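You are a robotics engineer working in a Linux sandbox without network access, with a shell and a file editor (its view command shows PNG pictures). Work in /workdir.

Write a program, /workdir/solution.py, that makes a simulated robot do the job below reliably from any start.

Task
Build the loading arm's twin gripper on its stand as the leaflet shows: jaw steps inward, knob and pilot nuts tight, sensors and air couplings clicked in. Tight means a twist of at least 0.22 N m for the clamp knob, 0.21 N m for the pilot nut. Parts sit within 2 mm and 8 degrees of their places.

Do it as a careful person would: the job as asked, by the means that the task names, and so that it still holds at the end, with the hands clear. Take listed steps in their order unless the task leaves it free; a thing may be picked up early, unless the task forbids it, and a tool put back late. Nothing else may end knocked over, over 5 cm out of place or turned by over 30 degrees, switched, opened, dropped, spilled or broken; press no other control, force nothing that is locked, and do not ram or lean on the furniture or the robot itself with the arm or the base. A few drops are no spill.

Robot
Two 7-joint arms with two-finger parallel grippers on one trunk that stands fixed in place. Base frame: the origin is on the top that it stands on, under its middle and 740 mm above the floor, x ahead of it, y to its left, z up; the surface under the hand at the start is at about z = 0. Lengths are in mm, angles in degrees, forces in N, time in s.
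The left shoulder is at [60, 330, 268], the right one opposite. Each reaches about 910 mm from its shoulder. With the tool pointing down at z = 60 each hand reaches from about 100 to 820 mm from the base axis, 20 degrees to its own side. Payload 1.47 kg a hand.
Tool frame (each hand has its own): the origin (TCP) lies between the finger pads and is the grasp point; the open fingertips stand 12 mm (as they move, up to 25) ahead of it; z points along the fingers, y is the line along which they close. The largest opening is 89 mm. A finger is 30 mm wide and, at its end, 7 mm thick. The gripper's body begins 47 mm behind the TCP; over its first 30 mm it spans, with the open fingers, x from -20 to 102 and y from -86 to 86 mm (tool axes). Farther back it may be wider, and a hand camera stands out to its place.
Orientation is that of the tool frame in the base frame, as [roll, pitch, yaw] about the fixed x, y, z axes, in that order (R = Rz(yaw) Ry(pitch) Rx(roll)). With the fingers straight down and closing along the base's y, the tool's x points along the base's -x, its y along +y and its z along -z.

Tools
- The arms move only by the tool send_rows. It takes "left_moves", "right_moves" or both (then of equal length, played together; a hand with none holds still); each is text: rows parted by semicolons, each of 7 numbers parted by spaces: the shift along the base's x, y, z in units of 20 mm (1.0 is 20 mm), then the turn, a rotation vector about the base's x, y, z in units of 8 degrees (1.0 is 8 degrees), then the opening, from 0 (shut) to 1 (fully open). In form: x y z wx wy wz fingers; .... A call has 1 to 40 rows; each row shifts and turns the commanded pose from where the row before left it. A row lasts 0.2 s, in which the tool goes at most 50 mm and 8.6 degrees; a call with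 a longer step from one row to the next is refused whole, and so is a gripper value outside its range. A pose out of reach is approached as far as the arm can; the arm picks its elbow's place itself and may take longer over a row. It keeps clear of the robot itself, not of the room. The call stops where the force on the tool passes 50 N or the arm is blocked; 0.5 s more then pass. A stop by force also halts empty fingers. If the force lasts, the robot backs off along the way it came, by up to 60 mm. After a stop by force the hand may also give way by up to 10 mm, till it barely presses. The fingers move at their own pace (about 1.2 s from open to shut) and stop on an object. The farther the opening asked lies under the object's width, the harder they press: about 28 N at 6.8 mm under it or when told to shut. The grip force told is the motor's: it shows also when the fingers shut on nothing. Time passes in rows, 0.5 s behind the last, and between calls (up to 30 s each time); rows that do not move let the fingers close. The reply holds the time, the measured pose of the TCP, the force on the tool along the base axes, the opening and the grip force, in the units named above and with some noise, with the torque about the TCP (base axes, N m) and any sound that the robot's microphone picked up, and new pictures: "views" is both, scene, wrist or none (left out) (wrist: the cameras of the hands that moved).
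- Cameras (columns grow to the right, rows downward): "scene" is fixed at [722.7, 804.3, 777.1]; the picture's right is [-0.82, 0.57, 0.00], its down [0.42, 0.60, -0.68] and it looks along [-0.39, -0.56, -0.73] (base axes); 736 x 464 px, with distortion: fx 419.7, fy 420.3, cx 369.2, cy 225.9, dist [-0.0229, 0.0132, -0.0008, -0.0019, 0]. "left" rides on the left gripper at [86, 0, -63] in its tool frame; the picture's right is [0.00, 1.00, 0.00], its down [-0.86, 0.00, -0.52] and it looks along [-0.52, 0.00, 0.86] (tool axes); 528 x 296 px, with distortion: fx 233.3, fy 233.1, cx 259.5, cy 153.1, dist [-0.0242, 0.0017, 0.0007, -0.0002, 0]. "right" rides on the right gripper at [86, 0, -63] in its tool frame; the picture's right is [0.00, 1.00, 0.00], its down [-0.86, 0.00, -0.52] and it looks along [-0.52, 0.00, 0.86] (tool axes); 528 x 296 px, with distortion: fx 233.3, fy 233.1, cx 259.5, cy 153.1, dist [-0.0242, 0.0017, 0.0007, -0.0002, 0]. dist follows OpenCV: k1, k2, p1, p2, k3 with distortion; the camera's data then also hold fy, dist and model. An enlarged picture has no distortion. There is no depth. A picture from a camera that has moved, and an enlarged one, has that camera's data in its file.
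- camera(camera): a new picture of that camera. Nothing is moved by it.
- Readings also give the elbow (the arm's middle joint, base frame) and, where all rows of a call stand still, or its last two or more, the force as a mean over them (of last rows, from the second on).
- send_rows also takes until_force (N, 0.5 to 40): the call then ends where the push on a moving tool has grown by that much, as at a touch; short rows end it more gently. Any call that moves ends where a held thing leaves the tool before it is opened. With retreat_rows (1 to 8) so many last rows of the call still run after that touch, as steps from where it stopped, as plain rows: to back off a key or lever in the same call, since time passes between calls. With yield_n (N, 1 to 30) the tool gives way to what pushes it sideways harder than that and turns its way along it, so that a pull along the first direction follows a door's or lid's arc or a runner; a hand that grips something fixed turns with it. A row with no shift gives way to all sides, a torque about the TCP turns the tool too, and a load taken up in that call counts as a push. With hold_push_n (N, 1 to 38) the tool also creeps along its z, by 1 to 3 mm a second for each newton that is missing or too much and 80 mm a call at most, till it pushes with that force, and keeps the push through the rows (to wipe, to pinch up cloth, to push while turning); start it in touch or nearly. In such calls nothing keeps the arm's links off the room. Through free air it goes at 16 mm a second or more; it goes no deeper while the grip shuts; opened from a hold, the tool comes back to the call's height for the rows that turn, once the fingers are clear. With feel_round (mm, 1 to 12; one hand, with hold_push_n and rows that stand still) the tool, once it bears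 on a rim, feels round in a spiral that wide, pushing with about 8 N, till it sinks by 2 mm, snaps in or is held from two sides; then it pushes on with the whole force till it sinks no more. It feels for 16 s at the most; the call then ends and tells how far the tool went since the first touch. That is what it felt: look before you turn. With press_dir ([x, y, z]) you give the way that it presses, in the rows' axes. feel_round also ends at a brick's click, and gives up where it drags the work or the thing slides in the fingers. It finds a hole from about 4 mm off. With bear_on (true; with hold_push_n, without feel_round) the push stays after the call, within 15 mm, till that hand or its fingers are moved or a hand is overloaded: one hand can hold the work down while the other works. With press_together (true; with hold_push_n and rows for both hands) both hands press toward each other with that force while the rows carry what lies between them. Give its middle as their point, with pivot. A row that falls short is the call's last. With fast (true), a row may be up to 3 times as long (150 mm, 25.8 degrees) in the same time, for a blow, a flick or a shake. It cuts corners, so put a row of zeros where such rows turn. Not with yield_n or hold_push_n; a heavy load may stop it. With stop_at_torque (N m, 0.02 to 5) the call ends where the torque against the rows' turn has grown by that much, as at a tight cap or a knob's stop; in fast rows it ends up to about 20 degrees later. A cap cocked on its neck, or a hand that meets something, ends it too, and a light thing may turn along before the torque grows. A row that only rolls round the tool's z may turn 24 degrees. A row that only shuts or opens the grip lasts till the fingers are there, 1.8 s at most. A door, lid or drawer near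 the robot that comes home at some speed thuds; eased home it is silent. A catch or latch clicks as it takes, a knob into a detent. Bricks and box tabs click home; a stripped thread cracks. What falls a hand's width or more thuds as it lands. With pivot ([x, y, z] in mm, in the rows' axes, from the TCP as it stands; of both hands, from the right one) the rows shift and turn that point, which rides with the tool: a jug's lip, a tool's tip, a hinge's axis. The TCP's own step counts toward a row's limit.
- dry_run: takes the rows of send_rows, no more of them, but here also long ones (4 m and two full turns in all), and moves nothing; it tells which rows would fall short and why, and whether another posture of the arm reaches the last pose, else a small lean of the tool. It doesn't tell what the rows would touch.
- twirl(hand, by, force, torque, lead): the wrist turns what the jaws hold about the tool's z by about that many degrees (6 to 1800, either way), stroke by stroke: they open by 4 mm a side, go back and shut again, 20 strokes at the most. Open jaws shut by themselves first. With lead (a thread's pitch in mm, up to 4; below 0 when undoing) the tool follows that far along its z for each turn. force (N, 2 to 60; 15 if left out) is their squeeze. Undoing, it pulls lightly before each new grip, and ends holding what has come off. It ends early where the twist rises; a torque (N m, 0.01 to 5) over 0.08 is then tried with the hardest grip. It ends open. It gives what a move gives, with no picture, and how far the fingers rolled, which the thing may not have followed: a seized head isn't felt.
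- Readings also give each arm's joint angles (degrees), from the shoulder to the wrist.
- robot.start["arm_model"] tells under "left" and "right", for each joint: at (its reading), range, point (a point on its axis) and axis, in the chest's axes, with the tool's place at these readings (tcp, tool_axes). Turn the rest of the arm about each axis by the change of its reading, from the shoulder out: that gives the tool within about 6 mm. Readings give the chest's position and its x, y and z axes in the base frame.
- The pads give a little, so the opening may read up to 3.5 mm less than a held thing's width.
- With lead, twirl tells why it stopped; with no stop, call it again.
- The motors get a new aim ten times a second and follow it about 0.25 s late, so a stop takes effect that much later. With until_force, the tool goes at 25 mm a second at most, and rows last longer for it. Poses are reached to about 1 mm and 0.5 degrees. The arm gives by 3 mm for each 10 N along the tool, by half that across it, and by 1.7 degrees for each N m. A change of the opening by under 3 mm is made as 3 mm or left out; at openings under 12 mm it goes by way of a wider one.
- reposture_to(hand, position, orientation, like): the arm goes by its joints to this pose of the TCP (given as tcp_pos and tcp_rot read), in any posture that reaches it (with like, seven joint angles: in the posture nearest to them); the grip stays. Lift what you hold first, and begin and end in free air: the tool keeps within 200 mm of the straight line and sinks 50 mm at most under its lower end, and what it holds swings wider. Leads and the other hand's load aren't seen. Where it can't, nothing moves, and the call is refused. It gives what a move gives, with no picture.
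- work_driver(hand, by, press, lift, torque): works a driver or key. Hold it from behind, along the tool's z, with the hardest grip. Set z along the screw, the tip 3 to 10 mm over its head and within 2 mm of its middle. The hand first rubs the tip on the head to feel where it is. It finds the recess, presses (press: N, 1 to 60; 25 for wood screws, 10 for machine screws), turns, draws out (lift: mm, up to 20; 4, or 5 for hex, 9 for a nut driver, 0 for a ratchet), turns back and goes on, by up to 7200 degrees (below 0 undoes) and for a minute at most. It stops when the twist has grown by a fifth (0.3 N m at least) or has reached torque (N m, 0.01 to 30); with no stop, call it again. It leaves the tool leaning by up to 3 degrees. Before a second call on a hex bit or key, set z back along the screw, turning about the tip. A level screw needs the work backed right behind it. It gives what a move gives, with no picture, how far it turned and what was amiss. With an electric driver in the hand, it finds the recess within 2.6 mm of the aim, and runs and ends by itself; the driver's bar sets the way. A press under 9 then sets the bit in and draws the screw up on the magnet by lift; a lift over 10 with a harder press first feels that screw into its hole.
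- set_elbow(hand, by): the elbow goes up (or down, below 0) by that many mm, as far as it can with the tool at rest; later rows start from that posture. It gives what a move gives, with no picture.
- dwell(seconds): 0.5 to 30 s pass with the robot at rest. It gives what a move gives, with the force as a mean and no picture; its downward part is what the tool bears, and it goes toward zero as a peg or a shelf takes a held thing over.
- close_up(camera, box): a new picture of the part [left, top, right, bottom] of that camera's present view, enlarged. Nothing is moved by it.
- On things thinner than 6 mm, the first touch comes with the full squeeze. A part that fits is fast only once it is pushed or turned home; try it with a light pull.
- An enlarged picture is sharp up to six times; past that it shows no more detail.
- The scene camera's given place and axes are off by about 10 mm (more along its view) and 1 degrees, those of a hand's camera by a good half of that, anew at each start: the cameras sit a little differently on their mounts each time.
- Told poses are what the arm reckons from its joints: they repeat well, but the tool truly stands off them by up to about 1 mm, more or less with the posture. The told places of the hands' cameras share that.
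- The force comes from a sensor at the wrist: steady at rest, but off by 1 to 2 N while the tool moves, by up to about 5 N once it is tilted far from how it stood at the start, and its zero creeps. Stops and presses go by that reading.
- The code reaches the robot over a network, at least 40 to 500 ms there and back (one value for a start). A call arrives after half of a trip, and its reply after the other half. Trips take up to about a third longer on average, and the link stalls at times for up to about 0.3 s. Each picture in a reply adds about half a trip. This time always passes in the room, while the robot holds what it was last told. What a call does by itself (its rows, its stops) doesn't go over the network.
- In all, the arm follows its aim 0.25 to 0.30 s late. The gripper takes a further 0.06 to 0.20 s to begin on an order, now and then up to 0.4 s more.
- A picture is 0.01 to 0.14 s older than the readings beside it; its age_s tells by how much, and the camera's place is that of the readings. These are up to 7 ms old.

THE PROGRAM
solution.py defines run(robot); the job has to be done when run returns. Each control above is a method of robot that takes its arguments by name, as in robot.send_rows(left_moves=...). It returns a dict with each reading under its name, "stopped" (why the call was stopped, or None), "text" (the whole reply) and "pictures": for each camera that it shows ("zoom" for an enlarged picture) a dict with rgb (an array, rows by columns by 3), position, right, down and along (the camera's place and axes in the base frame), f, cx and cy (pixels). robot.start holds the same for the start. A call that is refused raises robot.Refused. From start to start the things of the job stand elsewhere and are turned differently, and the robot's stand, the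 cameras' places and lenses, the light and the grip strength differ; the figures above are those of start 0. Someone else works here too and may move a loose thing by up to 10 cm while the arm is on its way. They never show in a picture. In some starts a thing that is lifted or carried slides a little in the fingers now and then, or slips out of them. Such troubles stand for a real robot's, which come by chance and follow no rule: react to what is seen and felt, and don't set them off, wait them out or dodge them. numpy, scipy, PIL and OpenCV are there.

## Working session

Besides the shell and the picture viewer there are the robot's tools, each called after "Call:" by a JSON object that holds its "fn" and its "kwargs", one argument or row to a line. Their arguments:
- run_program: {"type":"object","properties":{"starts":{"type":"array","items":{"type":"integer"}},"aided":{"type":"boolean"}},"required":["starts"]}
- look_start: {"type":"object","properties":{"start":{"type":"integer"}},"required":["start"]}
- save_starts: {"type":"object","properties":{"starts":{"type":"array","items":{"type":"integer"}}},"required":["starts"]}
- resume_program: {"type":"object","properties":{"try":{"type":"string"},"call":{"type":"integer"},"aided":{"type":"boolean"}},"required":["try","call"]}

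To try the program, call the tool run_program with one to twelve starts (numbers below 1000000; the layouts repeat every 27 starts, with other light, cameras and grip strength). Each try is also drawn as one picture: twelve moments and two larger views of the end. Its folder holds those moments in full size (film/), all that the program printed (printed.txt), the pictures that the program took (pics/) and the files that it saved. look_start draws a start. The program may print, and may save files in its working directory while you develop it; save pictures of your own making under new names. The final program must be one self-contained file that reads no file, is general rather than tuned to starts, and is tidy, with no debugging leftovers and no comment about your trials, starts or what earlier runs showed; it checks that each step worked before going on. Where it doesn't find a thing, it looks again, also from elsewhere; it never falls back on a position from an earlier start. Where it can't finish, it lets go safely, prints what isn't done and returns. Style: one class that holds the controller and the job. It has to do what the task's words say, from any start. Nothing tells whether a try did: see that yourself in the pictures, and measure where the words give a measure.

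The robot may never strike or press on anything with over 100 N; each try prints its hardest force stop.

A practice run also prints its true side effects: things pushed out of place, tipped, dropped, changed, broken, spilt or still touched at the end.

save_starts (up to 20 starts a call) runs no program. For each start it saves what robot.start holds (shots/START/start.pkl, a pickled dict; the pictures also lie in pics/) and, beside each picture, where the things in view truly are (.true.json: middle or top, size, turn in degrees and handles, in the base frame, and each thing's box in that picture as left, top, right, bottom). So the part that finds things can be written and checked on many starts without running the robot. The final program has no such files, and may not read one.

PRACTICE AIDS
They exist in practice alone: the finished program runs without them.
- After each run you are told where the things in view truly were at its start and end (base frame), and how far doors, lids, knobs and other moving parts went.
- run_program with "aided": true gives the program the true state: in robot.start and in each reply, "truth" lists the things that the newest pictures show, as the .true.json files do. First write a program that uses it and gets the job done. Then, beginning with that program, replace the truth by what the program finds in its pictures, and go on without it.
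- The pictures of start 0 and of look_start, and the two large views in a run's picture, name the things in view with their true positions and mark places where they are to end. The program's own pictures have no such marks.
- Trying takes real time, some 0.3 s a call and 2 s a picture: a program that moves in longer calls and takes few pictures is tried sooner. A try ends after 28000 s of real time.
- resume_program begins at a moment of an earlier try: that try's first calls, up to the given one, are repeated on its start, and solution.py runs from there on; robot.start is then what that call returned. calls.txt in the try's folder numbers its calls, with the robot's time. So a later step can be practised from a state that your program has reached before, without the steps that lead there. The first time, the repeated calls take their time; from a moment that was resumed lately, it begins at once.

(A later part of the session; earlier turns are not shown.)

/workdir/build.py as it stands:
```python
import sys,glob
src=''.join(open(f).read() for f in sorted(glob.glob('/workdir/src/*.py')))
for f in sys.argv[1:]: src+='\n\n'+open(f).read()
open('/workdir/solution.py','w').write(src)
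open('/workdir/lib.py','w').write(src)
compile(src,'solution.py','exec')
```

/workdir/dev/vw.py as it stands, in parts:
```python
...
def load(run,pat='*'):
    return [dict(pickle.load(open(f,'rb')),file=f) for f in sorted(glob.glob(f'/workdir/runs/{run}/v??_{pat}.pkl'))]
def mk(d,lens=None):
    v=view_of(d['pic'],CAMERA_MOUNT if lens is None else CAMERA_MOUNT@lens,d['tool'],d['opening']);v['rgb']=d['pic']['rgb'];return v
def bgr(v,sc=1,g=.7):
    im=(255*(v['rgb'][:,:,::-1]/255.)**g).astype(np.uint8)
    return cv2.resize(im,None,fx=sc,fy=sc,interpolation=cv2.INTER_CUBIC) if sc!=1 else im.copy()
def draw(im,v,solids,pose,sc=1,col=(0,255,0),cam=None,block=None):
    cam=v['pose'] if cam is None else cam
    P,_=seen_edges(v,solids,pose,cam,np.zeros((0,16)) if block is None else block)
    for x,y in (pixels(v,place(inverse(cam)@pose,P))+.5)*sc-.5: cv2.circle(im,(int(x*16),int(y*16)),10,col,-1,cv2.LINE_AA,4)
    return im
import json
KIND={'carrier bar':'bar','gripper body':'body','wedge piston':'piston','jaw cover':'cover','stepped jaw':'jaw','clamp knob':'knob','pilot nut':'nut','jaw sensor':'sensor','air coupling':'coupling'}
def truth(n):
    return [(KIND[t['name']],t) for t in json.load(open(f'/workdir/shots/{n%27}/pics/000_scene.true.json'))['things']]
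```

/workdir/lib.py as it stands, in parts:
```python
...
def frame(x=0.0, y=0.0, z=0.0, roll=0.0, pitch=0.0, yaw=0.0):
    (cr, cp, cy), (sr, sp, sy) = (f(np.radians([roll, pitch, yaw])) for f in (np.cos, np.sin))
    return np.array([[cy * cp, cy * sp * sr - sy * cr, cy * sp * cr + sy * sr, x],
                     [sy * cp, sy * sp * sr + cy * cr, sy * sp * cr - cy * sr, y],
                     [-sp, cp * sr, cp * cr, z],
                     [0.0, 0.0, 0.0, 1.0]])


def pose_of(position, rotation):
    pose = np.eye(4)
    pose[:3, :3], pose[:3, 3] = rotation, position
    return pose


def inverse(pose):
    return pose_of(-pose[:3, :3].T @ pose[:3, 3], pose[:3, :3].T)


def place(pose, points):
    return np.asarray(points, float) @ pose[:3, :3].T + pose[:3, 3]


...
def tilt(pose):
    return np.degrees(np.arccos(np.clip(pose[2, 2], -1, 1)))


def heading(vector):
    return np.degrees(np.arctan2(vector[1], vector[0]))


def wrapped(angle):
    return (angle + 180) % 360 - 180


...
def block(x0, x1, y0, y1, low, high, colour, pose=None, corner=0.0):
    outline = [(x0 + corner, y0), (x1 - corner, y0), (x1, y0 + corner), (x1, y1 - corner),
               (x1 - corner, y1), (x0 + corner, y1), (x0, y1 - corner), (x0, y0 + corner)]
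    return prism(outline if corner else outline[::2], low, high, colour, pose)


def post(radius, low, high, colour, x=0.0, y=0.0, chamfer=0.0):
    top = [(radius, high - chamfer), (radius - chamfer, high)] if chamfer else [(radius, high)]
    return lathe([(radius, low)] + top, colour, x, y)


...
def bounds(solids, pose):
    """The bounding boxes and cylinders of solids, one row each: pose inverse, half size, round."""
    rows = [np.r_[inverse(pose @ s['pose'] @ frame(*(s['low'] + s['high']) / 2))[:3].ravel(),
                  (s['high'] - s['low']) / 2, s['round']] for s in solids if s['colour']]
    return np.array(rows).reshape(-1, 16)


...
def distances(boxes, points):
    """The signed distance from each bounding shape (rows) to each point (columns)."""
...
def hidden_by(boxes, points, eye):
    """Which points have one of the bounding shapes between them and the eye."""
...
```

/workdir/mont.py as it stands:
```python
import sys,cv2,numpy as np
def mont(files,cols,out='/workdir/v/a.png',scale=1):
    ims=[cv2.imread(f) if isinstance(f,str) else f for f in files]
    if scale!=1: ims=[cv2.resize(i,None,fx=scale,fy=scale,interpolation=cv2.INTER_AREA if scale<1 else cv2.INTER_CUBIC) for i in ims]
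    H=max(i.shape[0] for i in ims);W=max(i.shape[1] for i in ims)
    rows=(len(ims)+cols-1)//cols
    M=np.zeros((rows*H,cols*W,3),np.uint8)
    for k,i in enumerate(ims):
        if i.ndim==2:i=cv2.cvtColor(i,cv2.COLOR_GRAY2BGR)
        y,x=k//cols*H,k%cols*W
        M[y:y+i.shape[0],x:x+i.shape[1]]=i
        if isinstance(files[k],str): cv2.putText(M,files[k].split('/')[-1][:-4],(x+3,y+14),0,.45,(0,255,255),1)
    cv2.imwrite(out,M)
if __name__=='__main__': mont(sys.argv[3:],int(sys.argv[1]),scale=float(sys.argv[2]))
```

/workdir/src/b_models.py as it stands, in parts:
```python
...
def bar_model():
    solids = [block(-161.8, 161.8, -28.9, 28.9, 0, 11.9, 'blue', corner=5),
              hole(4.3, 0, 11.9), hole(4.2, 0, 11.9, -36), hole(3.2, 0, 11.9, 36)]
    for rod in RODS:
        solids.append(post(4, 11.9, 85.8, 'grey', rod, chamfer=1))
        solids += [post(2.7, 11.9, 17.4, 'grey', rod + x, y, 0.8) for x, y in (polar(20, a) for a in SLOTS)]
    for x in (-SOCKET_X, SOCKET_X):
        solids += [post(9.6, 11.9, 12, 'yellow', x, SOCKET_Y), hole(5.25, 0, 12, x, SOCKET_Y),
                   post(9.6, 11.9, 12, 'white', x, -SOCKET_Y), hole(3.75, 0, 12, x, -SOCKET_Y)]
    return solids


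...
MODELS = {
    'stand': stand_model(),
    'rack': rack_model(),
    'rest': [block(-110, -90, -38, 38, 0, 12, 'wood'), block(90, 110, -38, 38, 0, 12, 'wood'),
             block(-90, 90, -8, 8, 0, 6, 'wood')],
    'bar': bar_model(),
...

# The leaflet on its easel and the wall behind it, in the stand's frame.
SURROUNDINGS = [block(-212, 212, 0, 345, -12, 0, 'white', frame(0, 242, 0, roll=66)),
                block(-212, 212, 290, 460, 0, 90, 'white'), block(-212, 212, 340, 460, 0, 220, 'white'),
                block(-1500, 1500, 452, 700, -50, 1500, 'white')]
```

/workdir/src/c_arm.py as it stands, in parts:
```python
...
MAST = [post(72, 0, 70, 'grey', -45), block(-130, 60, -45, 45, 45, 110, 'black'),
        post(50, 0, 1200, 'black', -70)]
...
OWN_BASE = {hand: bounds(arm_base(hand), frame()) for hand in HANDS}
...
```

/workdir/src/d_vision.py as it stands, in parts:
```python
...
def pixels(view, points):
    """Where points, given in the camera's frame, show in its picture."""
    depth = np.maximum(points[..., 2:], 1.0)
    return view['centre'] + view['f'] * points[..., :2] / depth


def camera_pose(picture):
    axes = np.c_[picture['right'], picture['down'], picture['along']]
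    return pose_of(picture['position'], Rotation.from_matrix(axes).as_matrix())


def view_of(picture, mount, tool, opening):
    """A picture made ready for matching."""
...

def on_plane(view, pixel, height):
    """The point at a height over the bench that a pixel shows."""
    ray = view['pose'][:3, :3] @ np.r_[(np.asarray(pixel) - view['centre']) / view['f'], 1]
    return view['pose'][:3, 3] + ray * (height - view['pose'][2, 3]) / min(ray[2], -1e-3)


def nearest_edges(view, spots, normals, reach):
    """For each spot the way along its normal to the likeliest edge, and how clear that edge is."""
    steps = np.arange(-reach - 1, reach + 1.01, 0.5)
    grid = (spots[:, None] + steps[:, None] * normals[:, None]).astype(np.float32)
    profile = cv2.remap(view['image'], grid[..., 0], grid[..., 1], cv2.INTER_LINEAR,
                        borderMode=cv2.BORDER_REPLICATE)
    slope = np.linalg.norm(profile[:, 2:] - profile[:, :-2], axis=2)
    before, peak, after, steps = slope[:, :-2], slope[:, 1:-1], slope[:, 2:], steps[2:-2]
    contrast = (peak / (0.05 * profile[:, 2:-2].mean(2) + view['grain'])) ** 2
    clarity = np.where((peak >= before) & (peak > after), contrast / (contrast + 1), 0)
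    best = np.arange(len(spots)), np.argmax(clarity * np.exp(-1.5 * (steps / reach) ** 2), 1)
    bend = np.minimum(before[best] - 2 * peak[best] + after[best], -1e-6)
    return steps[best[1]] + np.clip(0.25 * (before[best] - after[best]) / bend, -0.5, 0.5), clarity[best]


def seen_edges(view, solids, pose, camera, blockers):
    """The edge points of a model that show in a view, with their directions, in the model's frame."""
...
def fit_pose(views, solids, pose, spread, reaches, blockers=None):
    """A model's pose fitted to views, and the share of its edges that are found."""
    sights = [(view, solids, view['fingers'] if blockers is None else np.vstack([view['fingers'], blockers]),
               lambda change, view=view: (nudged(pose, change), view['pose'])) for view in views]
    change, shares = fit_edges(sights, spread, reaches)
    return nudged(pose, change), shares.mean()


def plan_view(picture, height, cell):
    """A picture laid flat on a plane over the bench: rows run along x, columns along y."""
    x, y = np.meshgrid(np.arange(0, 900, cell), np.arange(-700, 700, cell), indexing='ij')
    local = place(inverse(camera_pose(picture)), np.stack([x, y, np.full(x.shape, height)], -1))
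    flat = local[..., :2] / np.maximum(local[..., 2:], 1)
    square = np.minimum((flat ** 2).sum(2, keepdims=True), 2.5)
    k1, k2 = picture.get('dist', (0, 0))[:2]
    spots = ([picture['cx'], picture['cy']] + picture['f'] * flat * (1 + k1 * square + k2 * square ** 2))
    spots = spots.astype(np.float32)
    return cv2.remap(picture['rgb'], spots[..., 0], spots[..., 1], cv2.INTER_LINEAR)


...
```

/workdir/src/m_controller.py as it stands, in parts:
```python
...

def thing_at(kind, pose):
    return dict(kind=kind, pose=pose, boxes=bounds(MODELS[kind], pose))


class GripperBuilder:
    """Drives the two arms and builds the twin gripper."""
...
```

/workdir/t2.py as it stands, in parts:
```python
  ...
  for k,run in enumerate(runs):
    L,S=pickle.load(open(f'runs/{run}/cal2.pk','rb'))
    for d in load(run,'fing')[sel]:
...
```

View /workdir/v/a.png

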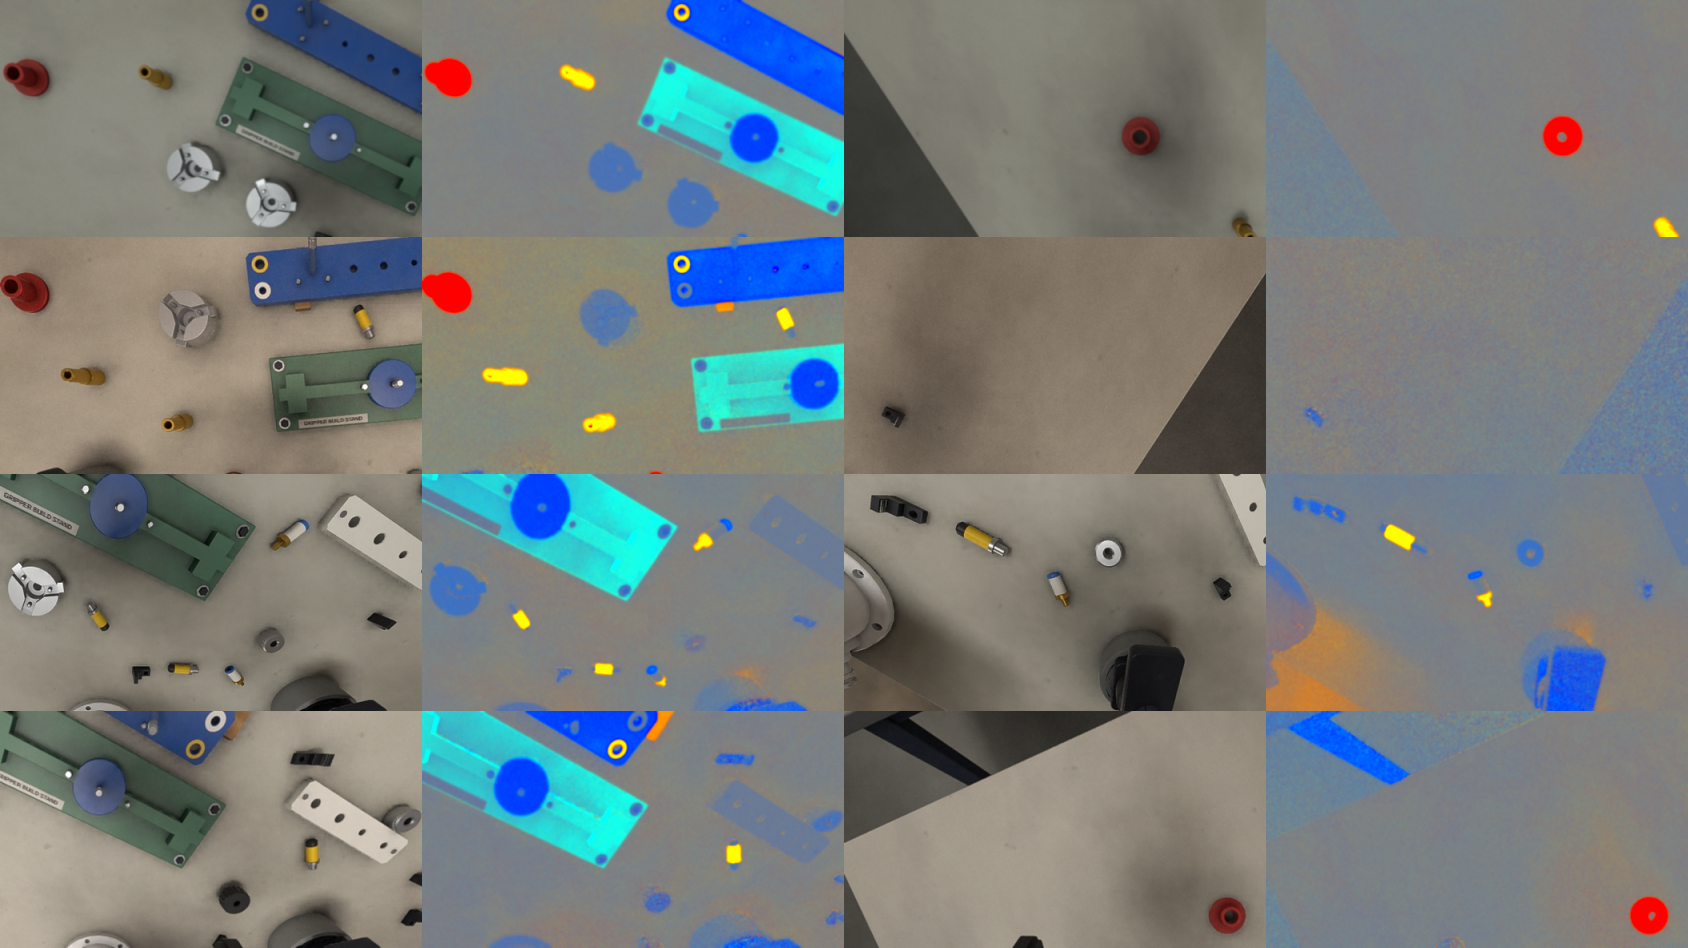

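```bash
cd /workdir; python3 - <<'E'
s=open('/workdir/src/d_vision.py').read()
a=s.index("def plan_view")
old=s[a:];s=s[:a]
open('/workdir/src/d_vision.py','w').write(s)
open('/workdir/src/f_plan.py','w').write(old)
s=open('/workdir/src/b_models.py').read()
s=s.replace("'gold'","'yellow'")
s=s.replace("# The leaflet on its easel","""# How many of each loose part there are, and the ways (roll, pitch) in which it can lie, the usual one first.
COUNTS = {'knob': 1, 'body': 2, 'piston': 2, 'jaw': 6, 'cover': 2, 'nut': 2, 'coupling': 2, 'sensor': 2}
RESTING = {
    'knob': [(0, 0), (0, 180), (0, 90)],
    'body': [(0, 0), (0, 180), (90, 0)],
    'piston': [(0, 0), (0, 90), (0, 180)],
    'jaw': [(0, 0), (90, 0), (-90, 0), (0, 90), (0, -136.7)],
    'cover': [(0, 0), (0, 180), (0, 120)],
    'nut': [(0, 0), (0, 90)],
    'coupling': [(0, 93.5), (0, 180)],
    'sensor': [(0, 93), (0, 180)],
}
CORNERS = {kind: np.vstack([place(solid['pose'], solid['corners']) for solid in solids if solid['colour']])
           for kind, solids in MODELS.items()}
MIDDLES = {kind: np.array([0, 0, corners[:, 2].max() / 2]) for kind, corners in CORNERS.items()}


def rested(kind, rotation, spot):
    \"\"\"The pose of a thing with that rotation whose middle is over a spot, and which touches the spot's level.\"\"\"
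    middle = rotation @ MIDDLES[kind]
    return pose_of([spot[0] - middle[0], spot[1] - middle[1], spot[2] - (CORNERS[kind] @ rotation[2]).min()], rotation)


@functools.lru_cache(maxsize=None)
def attitudes(kind):
    \"\"\"The rotations in which a loose part is sought.\"\"\"
    rotations = []
    for roll, pitch in RESTING[kind]:
        period = 360 if kind == 'jaw' or (roll + pitch) % 180 else 120 if kind == 'body' else 1
        rotations += [frame(0, 0, 0, roll, pitch, yaw)[:3, :3] for yaw in range(0, period, 15)]
    return rotations


def lies_as_usual(kind, pose):
    return frame(0, 0, 0, *RESTING[kind][0])[2, :3] @ pose[2, :3] > 0.95


# The leaflet on its easel""")
open('/workdir/src/b_models.py','w').write(s)
E
cat > src/e_detect.py <<'E'
# ---------------------------------------------------------------- finding things

COLOURS = ('black', 'grey', 'white', 'yellow', 'red', 'blue', 'green', 'wood')
EDGE_TURNS = 8
BORDER = 150
NOTHING = np.zeros((0, 16))


def ramp(value, low, high):
    return np.clip((value - low) / (high - low), 0, 1)


def blurred(image, sigma):
    return cv2.GaussianBlur(image, (0, 0), sigma)


def colours_in(image, likely):
    """How much each pixel differs from the bench, and how well it suits each of the colours."""
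    red, green, blue = np.log(image + 6).transpose(2, 0, 1)
    tone = np.dstack([(red + green + blue) / 3, blurred(red - green, 0.8), blurred(green - blue, 0.8)])
    plain = (np.abs(tone[..., 1] - 0.05) < 0.15) & (np.abs(tone[..., 2] - 0.1) < 0.2)
    sample = tone[plain & likely] if (plain & likely).sum() > 300 else tone.reshape(-1, 3)
    bench = np.median(sample[sample[:, 0] > np.percentile(sample[:, 0], 75) - 0.4], axis=0)
    small, local = tone[::3, ::3] - bench, np.zeros(3, np.float32)
    for limits, sigma in (((0.5, 0.04, 0.045), 9), ((0.2, 0.025, 0.03), 5), ((0.12, 0.02, 0.025), 4)):
        bare = np.float32(np.exp(-(((small - local) / limits) ** 4).sum(2, keepdims=True)))
        local = np.float32((blurred(small * bare, sigma) + 0.01 * local) / (blurred(bare, sigma)[..., None] + 0.01))
    light, warm, sand = (tone - bench - cv2.resize(local, tone.shape[1::-1])).transpose(2, 0, 1)
    odd = np.maximum.reduce([ramp(-light, 0.18, 0.42), ramp(light, 0.08, 0.2), ramp(-warm - sand, 0.025, 0.065),
                             ramp(np.hypot(warm, sand), 0.08, 0.16)])
    hues = {'yellow': ramp(sand, 0.2, 0.5) * ramp(sand - warm, 0.1, 0.3),
            'red': ramp(warm, 0.2, 0.5) * ramp(warm - sand, 0.1, 0.3),
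            'blue': ramp(-warm - sand, 0.35, 0.6) * ramp(-sand, 0.12, 0.3),
            'green': ramp(-warm, 0.1, 0.22) * ramp(sand - warm, 0.05, 0.2),
            'wood': ramp(np.minimum(warm, sand), 0.08, 0.18) * ramp(np.abs(sand - warm), 0.3, 0.2)}
    dull = odd * (1 - np.maximum.reduce(list(hues.values())))
    hues.update(black=dull * ramp(-light, 0.25, 0.75), grey=dull * ramp(light, -1.25, -0.7),
                white=dull * ramp(light, -0.45, -0.05))
    return odd, hues


def edge_maps(image, grain):
    """How clear an edge each pixel shows, for each direction of the edge's normal."""
    dx, dy = (cv2.Sobel(image, -1, *order, ksize=1) for order in ((1, 0), (0, 1)))
    xx, yy, xy = (dx * dx).sum(2), (dy * dy).sum(2), (dx * dy).sum(2)
    contrast = (xx + yy) / (0.1 * image.mean(2) + 2 * grain) ** 2
    angle = np.arange(EDGE_TURNS)[:, None, None] * 2 * np.pi / EDGE_TURNS
    agreement = (np.cos(angle) * (xx - yy) + np.sin(angle) * 2 * xy) / (xx + yy + 1e-6)
    return contrast / (contrast + 1) * np.maximum(agreement, 0) ** 2


def with_evidence(view, point, boxes=NOTHING):
    """A copy of a view at about a pixel per mm, with maps of what speaks for each colour and edge."""
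    shrink = min(1.0, 1.3 * np.linalg.norm(point - view['pose'][:3, 3]) / view['f'])
    image = cv2.resize(view['image'], None, fx=shrink, fy=shrink, interpolation=cv2.INTER_AREA)
    view = dict(view, image=image, f=view['f'] * shrink, centre=(view['centre'] + 0.5) * shrink - 0.5, full=view)
    grid = np.dstack(np.meshgrid(*(np.arange(4, size, 8) for size in image.shape[1::-1])))
    likely = ~hidden_by(np.vstack([boxes, view['fingers']]), on_plane(view, grid.reshape(-1, 2), 0), view['pose'][:3, 3])
    likely = cv2.resize(np.uint8(likely.reshape(grid.shape[:2])), image.shape[1::-1]) > 0
    view['odd'], view['hues'] = colours_in(image, likely)
    maps = [1.3 * view['hues'][colour] + 0.7 * view['odd'] - 1 for colour in COLOURS]
    maps = np.concatenate([maps, edge_maps(image, view['grain']) - 0.3])
    view['maps'] = np.pad(np.float32(maps), ((0, 0), (BORDER, BORDER), (BORDER, BORDER)))
    return view


def painted(view, solids, pose, stride=1):
    """The pixels that a model covers in a view, and the numbers of their colours."""
    to_camera = inverse(view['pose']) @ pose
    level = inverse(to_camera)[2, 3]
    solids = sorted((s for s in solids if s['colour']), key=lambda s: -abs(level - (s['low'][2] + s['high'][2]) / 2))
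    clouds = [np.clip(pixels(view, place(to_camera @ s['pose'], s['corners'])), -900, 1500) / stride for s in solids]
    origin = np.floor(np.vstack(clouds).min(0))
    labels = np.zeros(np.int32(np.vstack(clouds).max(0) - origin + 2)[::-1] * 2, np.uint8)
    for solid, cloud in zip(solids, clouds):
        cv2.fillConvexPoly(labels, cv2.convexHull(np.int32((cloud - origin) * 16)),
                           COLOURS.index(solid['colour']) + 1, shift=3)
    y, x = np.nonzero(labels[::2, ::2])
    return np.int32(np.c_[x, y] + origin) * stride, labels[2 * y, 2 * x].astype(int) - 1


def in_picture(view, spots, margin=0):
    return ((spots >= margin) & (spots < np.array(view['image'].shape[1::-1]) - margin)).all(-1)


def best_shift(view, solids, pose, reach, with_edges, blockers=NOTHING):
    """The evidence for a model, in mm squared, and the shift in pixels at which it is greatest."""
    scale = view['f'] / np.linalg.norm(pose[:3, 3] - view['pose'][:3, 3])
    stride = 2 if len(solids) < 14 and solids[0]['high'][0] < 20 else 3
    spots, layers = painted(view, solids, pose, stride)
    weights = np.full(len(spots), (stride / scale) ** 2)
    if with_edges:
        to_camera = inverse(view['pose']) @ pose
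        points, directions = seen_edges(view, solids, pose, view['pose'], blockers)
        edge = pixels(view, place(to_camera, points))
        dx, dy = (pixels(view, place(to_camera, points + 0.1 * directions)) - edge).T
        turns = np.int32(np.round((np.arctan2(dy, dx) / np.pi + 0.5) * EDGE_TURNS)) % EDGE_TURNS
        spots, layers = np.vstack([spots, np.int32(np.round(edge))]), np.r_[layers, len(COLOURS) + turns]
        weights = np.r_[weights, np.full(len(edge), 12.0)]
    keep = in_picture(view, spots, -20)
    steps = np.arange(0, min(reach * scale, BORDER - 22) + 1, 1 if with_edges else 2).astype(int)
    shifts = np.dstack(np.meshgrid(*[np.r_[-steps[:0:-1], steps]] * 2)).reshape(-1, 2)
    _, height, width = view['maps'].shape
    starts = (layers[keep] * height + spots[keep, 1] + BORDER) * width + spots[keep, 0] + BORDER
    evidence = np.float32(weights[keep]) @ view['maps'].take(starts[:, None] + shifts @ [1, width])
    return evidence.max(), shifts[evidence.argmax()]


def slid(view, kind, pose, reach, with_edges):
    """The greatest evidence for a thing that may lie up to reach from a pose, and its pose there."""
    evidence, shift = best_shift(view, MODELS[kind], pose, reach, with_edges, view['fingers'])
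    middle = place(pose, MIDDLES[kind])
    moved = on_plane(view, pixels(view, place(inverse(view['pose']), middle)) + shift, middle[2])
    return evidence, pose_of(pose[:3, 3] + moved - middle, pose[:3, :3])


def shown_share(view, kind, pose, boxes):
    """How much of a thing's outline lies in the picture with nothing in front of it."""
    points = place(pose, MIDDLES[kind] + 0.85 * (CORNERS[kind][::3] - MIDDLES[kind]))
    local = place(inverse(view['pose']), points)
    shown = in_picture(view, pixels(view, local), 2) & (local[:, 2] > 20)
    return np.mean(shown & ~hidden_by(np.vstack([view['fingers'], boxes]), points, view['pose'][:3, 3]))


def examined(view, kind, pose, boxes):
    """A loose part fitted to a view from a pose near its own, with how well it suits."""
    pose, edges = fit_pose([view['full']], MODELS[kind], pose, [3, 3, 0, 0, 0, 10], [2.5, 2, 1.5, 1.2, 1, 0.7], boxes)
    spots, layers = painted(view, MODELS[kind], pose)
    keep = in_picture(view, spots)
    colour = view['maps'][layers[keep], spots[keep, 1] + BORDER, spots[keep, 0] + BORDER].sum() / max(keep.sum(), 1)
    evidence = best_shift(view, MODELS[kind], pose, 0, True, view['fingers'])[0]
    return dict(thing_at(kind, pose), edges=edges, colour=colour, shown=shown_share(view, kind, pose, boxes),
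                evidence=evidence * edges ** 0.5 * (1 if lies_as_usual(kind, pose) else 0.85),
                scale=view['full']['f'] / np.linalg.norm(pose[:3, 3] - view['pose'][:3, 3]))


def convincing(thing):
    return thing['edges'] > 0.33 and thing['colour'] > 0.3 and thing['edges'] + thing['colour'] / 2 > 0.7


def part_at(view, pixel, kinds, boxes, level=0.0):
    """The loose part that explains the picture round a pixel best, or None."""
    spot = np.r_[on_plane(view, pixel, level + 12)[:2], level]
    rough = []
    for kind in kinds:
        reach = 30 if kind == 'body' else 16
        tries = [(*slid(view, kind, rested(kind, rotation, spot), reach, False), kind) for rotation in attitudes(kind)]
        tries.sort(key=lambda entry: -entry[0])
        rough += tries[:8] + [entry for entry in tries[8:] if lies_as_usual(kind, entry[1])][:8]
    most = max(entry[0] for entry in rough)
    closer = [(*slid(view, kind, pose, 5, True), kind) for evidence, pose, kind in rough if evidence > 0.3 * most]
    closer.sort(key=lambda entry: -entry[0] * (1 if lies_as_usual(entry[2], entry[1]) else 0.85))
    found = [examined(view, kind, pose, boxes) for _, pose, kind in closer[:5]]
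    found = [thing for thing in found if convincing(thing) and not overlaps(thing, boxes)]
    return max(found, key=lambda thing: thing['evidence'], default=None)


def overlaps(thing, boxes):
    return len(boxes) > 0 and distances(boxes, place(thing['pose'], MIDDLES[thing['kind']])[None]).min() < 2


def kinds_at(view, pixel, scale):
    """The kinds of part that the colours round a pixel leave possible."""
    x, y = np.int32(pixel)
    reach = int(14 * scale)
    area = {colour: hue[max(y - reach, 0):y + reach, max(x - reach, 0):x + reach].sum() / scale ** 2
            for colour, hue in view['hues'].items()}
    needs = {'cover': area['red'] > 120, 'piston': area['yellow'] > 120, 'sensor': area['yellow'] > 50,
             'coupling': area['yellow'] > 15 and area['white'] + area['blue'] > 10,
             'jaw': area['black'] > 70, 'knob': area['black'] > 250,
             'nut': area['grey'] > 150, 'body': area['grey'] > 300}
    return [kind for kind, possible in needs.items() if possible]


def parts_in(view, boxes, known, on_bench):
    """The loose parts in a view besides those that are known; on_bench tells where parts can lie."""
    eye, hues = view['pose'][:3, 3], view['hues']
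    left = np.float32(view['odd'] * (1 - np.maximum.reduce([hues['blue'], hues['green'], hues['wood']])))
    scale = view['f'] / np.linalg.norm(on_plane(view, np.array(left.shape[::-1]) / 2, 10) - eye)
    grown = np.vstack([boxes, view['fingers']]) + np.r_[np.zeros(12), 2.5, 2.5, 2.5, 0]
    found = []

    def explain(thing):
        spots = painted(view, MODELS[thing['kind']], thing['pose'])[0]
        mask = np.zeros(left.shape, np.uint8)
        mask[tuple(spots[in_picture(view, spots)].T[::-1])] = 1
        left[cv2.dilate(mask, np.ones((5, 5))) > 0] = 0

    for thing in known:
        explain(thing)
    y, x = np.nonzero(left[::3, ::3] > 0.2)
    points = on_plane(view, 3 * np.c_[x, y], 1)
    covered = np.zeros(left[::3, ::3].shape, np.uint8)
    covered[y, x] = hidden_by(grown, points, eye) | ~on_bench(points)
    left[np.kron(covered, np.ones((3, 3), bool))[:left.shape[0], :left.shape[1]] > 0] = 0
    surround = blurred(np.float32(view['odd']), 30 * scale)
    for _ in range(24):
        bulk = blurred(left, 4 * scale) * (surround < 0.85)
        y, x = np.unravel_index(bulk.argmax(), bulk.shape)
        if bulk[y, x] < 0.42:
            break
        others = np.vstack([boxes] + [thing['boxes'] for thing in known + found])
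        kinds = kinds_at(view, (x, y), scale)
        thing = part_at(view, (x, y), kinds, others) if kinds else None
        if thing:
            found.append(thing)
            explain(thing)
        cv2.circle(left, (int(x), int(y)), int((6 if thing else 14) * scale), 0, -1)
    return found


E
python3 - <<'E'
s=open('/workdir/src/d_vision.py').read()
a=s.index("def on_plane");b=s.index("def nearest_edges")
s=s[:a]+'''def on_plane(view, spots, height):
    """The points at a height over the bench that pixels show."""
    flat = (np.asarray(spots) - view['centre']) / view['f']
    rays = flat @ view['pose'][:3, :2].T + view['pose'][:3, 2]
    return view['pose'][:3, 3] + rays * (height - view['pose'][2, 3]) / np.minimum(rays[..., 2:], -1e-3)


'''+s[b:]
open('/workdir/src/d_vision.py','w').write(s)
s=open('/workdir/src/m_controller.py').read()
t='''def thing_at(kind, pose):
    return dict(kind=kind, pose=pose, boxes=bounds(MODELS[kind], pose))


'''
s=s.replace(t,'');open('/workdir/src/m_controller.py','w').write(s)
s=open('/workdir/src/b_models.py').read()
s=s.replace("def lies_as_usual",t+"def lies_as_usual");open('/workdir/src/b_models.py','w').write(s)
E
./py build.py; cat > dev/det.py <<'E'
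from vw import *
from mont import mont
import sys,time
def check(thing,n):
    m=place(thing['pose'],MIDDLES[thing['kind']]);k,t=min(truth(n),key=lambda e:np.hypot(*(e[1]['centre'][:2]-m[:2])))
    d=np.hypot(*(t['centre'][:2]-m[:2]))
    if d>14: return '?' if thing['kind'] in('coupling','sensor','nut') else 'FALSE',0,0
    if k!=thing['kind']: return 'WRONG',d,0
    if not lies_as_usual(k,thing['pose']): return 'ATT',d,0
    a=wrapped(heading(thing['pose'][:,0])-t['yaw']) if k=='jaw' else (heading(thing['pose'][:,0])-t['yaw']+60)%120-60 if k=='body' else 0
    return ('ok' if abs(a)<8 and d<3.5 else 'OFF'),d,a
if __name__=='__main__':
  ims=[]
  for run in sys.argv[1:]:
    n=int(run.split('start')[1]);L,S=pickle.load(open(f'runs/{run}/cal2.pk','rb'))
    t=truth(n)[0][1];B=frame(*t['centre'][:2],t['foot_top_z'][0],yaw=t['yaw'])
    boxes=np.vstack([bounds(MAST,frame()),*OWN_BASE.values(),bounds(SURROUNDINGS+MODELS['stand']+[block(220,410,65,125,0,16,'white')],S),bounds([block(-165,165,-40,40,-12,14,'blue')]+MODELS['bar'],B)])
    def onb(P): u,v,_=place(inverse(S),P).T;return (u>-600)&(u<720)&(v>-330)&(v<440)
    t0=time.time();res=[]
    for i,d in enumerate(load(run,'sur')):
        v0=mk(d,L);v=with_evidence(v0,on_plane(v0,(264,148),0),boxes);im=bgr(v0);bad=0
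        for th in parts_in(v,boxes,[],onb):
            c=check(th,n);res.append(c[0])
            if c[0]!='ok' and th['shown']>.7: print(run,i,th['kind'],*np.round(c[1:],1),c[0],place(th['pose'],MIDDLES[th['kind']]).round(),round(tilt(th['pose'])),'e%.2f c%.2f s%.2f'%(th['edges'],th['colour'],th['shown'])) if c[0]!='?' else 0;bad|=c[0]!='?'
            draw(im,v0,MODELS[th['kind']],th['pose'],col={'ok':(0,255,0),'?':(255,255,0)}.get(c[0],(0,0,255)))
            th['c']=c;v.setdefault('f_',[]).append(th)
        for k,t in truth(n)[1:]:
            T=rested(k,frame(0,0,0,*RESTING[k][0],t['yaw'])[:3,:3],[*t['centre'][:2],0])
            if shown_share(v,k,T,boxes)>.9 and not any(np.hypot(*(place(th['pose'],MIDDLES[th['kind']])-t['centre'])[:2])<14 for th in v.get('f_',[])):
                print(run,i,'MISS',k,t['centre']);bad=1;cv2.circle(im,tuple(pixels(v0,place(inverse(v0['pose']),t['centre'])).astype(int).tolist()),22,(255,0,255),1)
        cv2.putText(im,f'{n} {i}',(4,14),0,.5,(0,255,255));
        if bad: ims.append(im)
    print(run,{k:res.count(k) for k in set(res)},round(time.time()-t0,1),'s')
  if ims: mont(ims[:12],3)
E
./py dev/det.py 007_start{0,1,4,8}
```

```text
007_start0 9 body 0 0 FALSE [  85. -525.   29.] 90 e0.40 c0.62 s0.90
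007_start0 {'ok': 48, 'OFF': 2, 'FALSE': 5, '?': 11} 28.1 s
007_start1 7 MISS body [271.0, 46.0, 18.0]
007_start1 {'?': 20, 'OFF': 3, 'WRONG': 1, 'ok': 58, 'ATT': 1, 'FALSE': 2} 48.2 s
007_start4 1 jaw 0.9 8.7 OFF [117. -94.  14.] 0 e0.83 c0.92 s1.00
007_start4 2 jaw 0.3 -8.1 OFF [392. 125.  14.] 0 e0.71 c0.76 s1.00
007_start4 2 jaw 1.1 -179.7 OFF [490. 216.  14.] 0 e0.69 c0.60 s1.00
007_start4 3 jaw 0.3 -8.2 OFF [392. 125.  14.] 0 e0.73 c0.77 s1.00
007_start4 10 jaw 1.7 13.3 OFF [119. -93.  14.] 0 e0.73 c0.83 s1.00
007_start4 11 jaw 1.9 13.8 OFF [119. -93.  14.] 0 e0.74 c0.85 s1.00
007_start4 {'?': 15, 'OFF': 7, 'WRONG': 2, 'ok': 38, 'FALSE': 3} 27.7 s
007_start8 2 body 4.1 0.4 OFF [521. 440.  18.] 0 e0.59 c0.62 s1.00
007_start8 2 jaw 0 0 FALSE [376.  97.  14.] 0 e0.59 c0.47 s0.75
007_start8 3 jaw 0 0 FALSE [378.  99.  14.] 0 e0.55 c0.47 s0.75
007_start8 9 jaw 1.4 -10.9 OFF [  -8. -161.   14.] 0 e0.60 c0.79 s1.00
007_start8 12 body 4.2 0.4 OFF [521. 440.  18.] 0 e0.60 c0.90 s1.00
007_start8 13 body 4.3 0.4 OFF [521. 440.  18.] 0 e0.60 c0.91 s1.00
007_start8 17 jaw 2.1 -8.2 OFF [  61. -161.   14.] 0 e0.57 c0.85 s1.00
007_start8 {'?': 21, 'OFF': 6, 'WRONG': 1, 'ok': 48, 'ATT': 1, 'FALSE': 11} 40.4 s
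```

View /workdir/v/a.png

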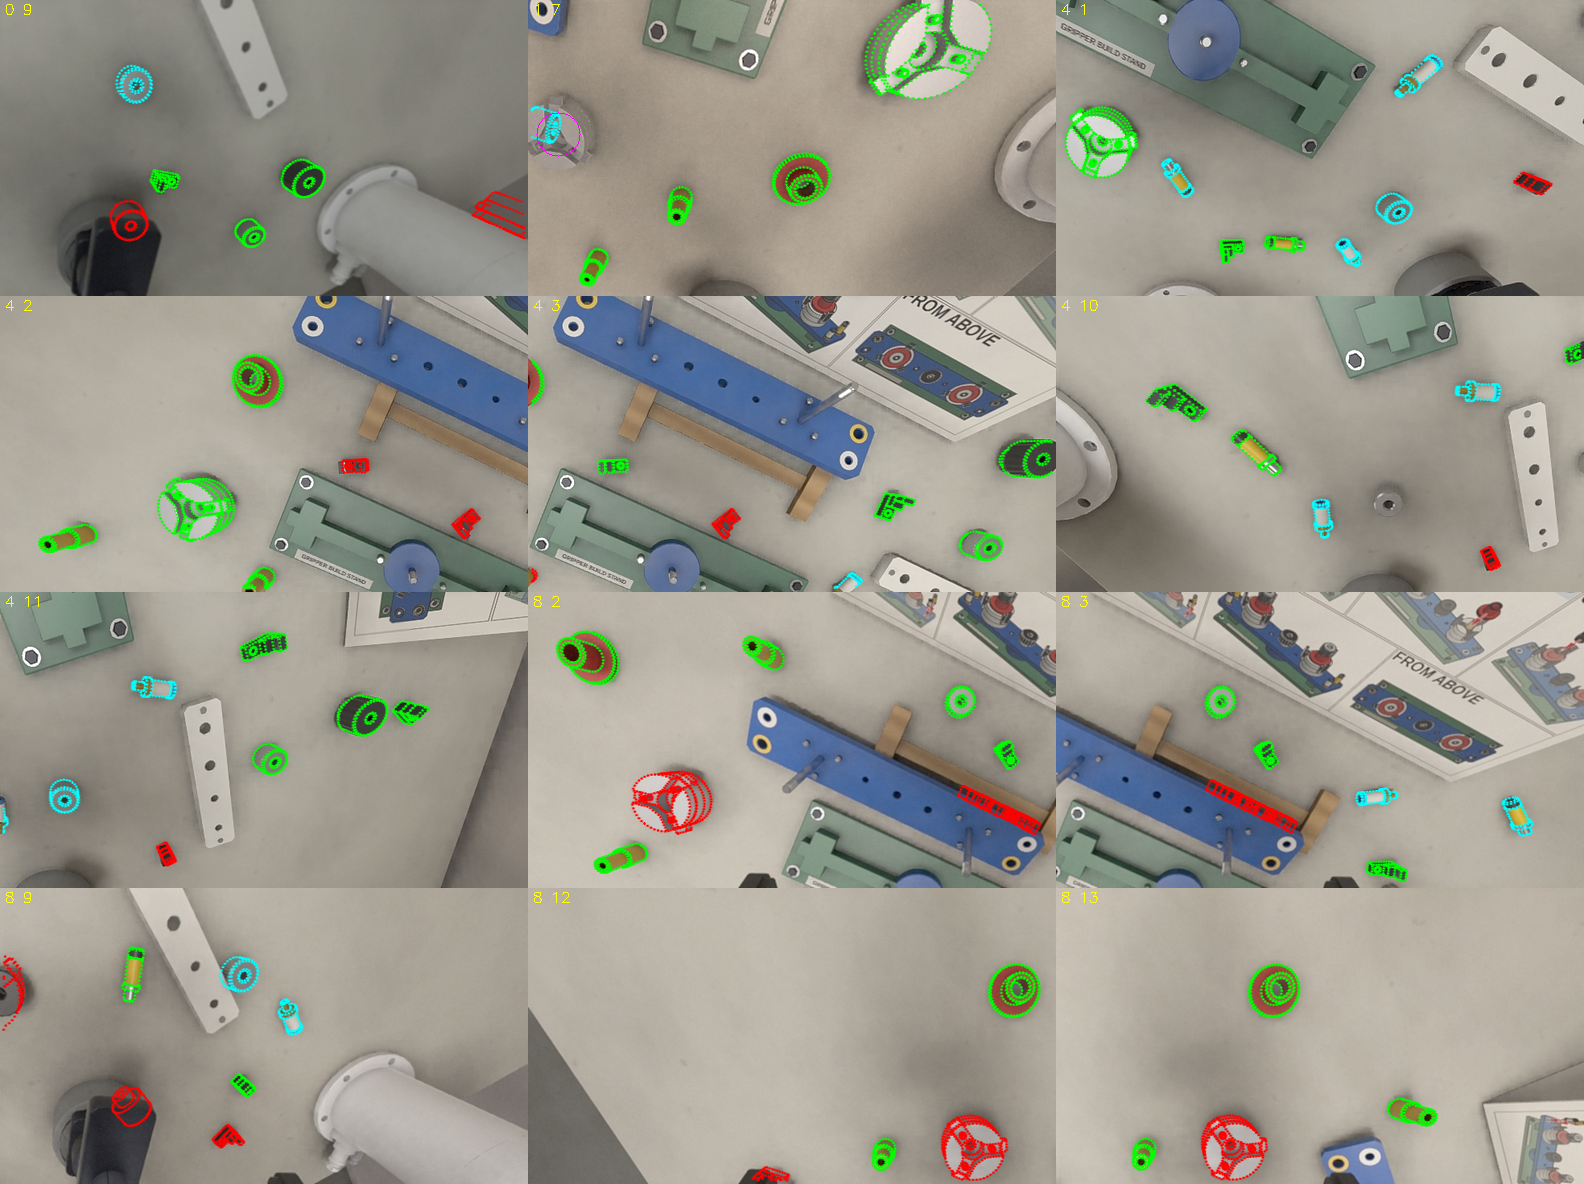

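```bash
cd /workdir
cat > t.py <<'E'
from vw import *
from mont import mont
M=[post(52,0,22,'grey'),block(-15,15,-32,32,22,150,'black')]
ims=[]
for run,i in(('007_start0',9),('007_start4',8),('007_start8',9)):
    L,S=pickle.load(open(f'runs/{run}/cal2.pk','rb'));v=mk(load(run,'sur')[i],L);ims.append(draw(bgr(v,1,.5),v,M,frame()))
for n in(1,3,14):
    p=pickle.load(open(f'shots/{n}/start.pkl','rb'))['pictures']['scene'];v=view_of(p,frame(),camera_pose(p),0);v['rgb']=p['rgb'];v['pose']=camera_pose(p)
    im=draw(bgr(v,2,.5),v,M,frame(),2);x,y=(2*pixels(v,place(inverse(v['pose']),[0,0,80]))).astype(int);ims.append(im[max(y-200,0):y+150,max(x-264,0):x+264])
mont(ims,3)
E
./py t.py
```

```text
(no output)
```

View /workdir/v/a.png

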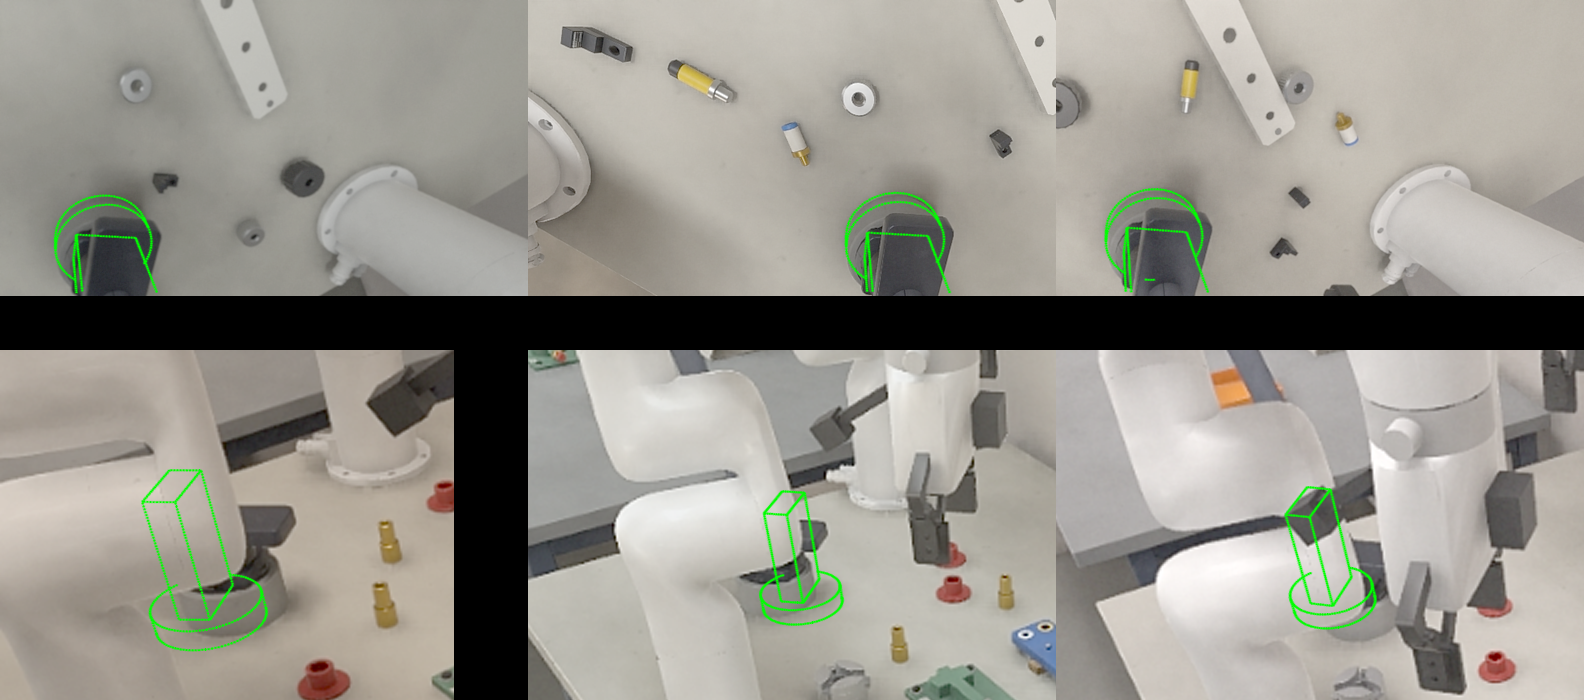

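```bash
cd /workdir; cat > t.py <<'E'
from vw import *
from mont import mont
M=[post(50,0,45,'grey',-12),block(-70,32,-28,28,88,104,'black')]
ims=[];seen=set()
for run in('007_start0','007_start1','007_start4','007_start8'):
    L,S=pickle.load(open(f'runs/{run}/cal2.pk','rb'))
    for d in load(run):
        if d['hand']!=('right' if run[-1]=='1' else 'left'): continue
        v=mk(d,L);l=place(inverse(v['pose']),[0,0,70]);p=pixels(v,l);key=tuple((v['pose'][:3,3]/60).round())
        if l[2]>0 and in_picture(v,p,25) and key not in seen:
            seen.add(key);x,y=np.clip(p.astype(int)-[100,90],0,[328,116]);ims.append(draw(bgr(v,2,.45),v,M,frame(),2)[2*y:2*y+360,2*x:2*x+400]);print(v['pose'][:3,3])
mont(ims[:8],4)
E
./py t.py
```

```text
[228.06 -37.02 332.02]
[189.12  60.89 326.72]
```

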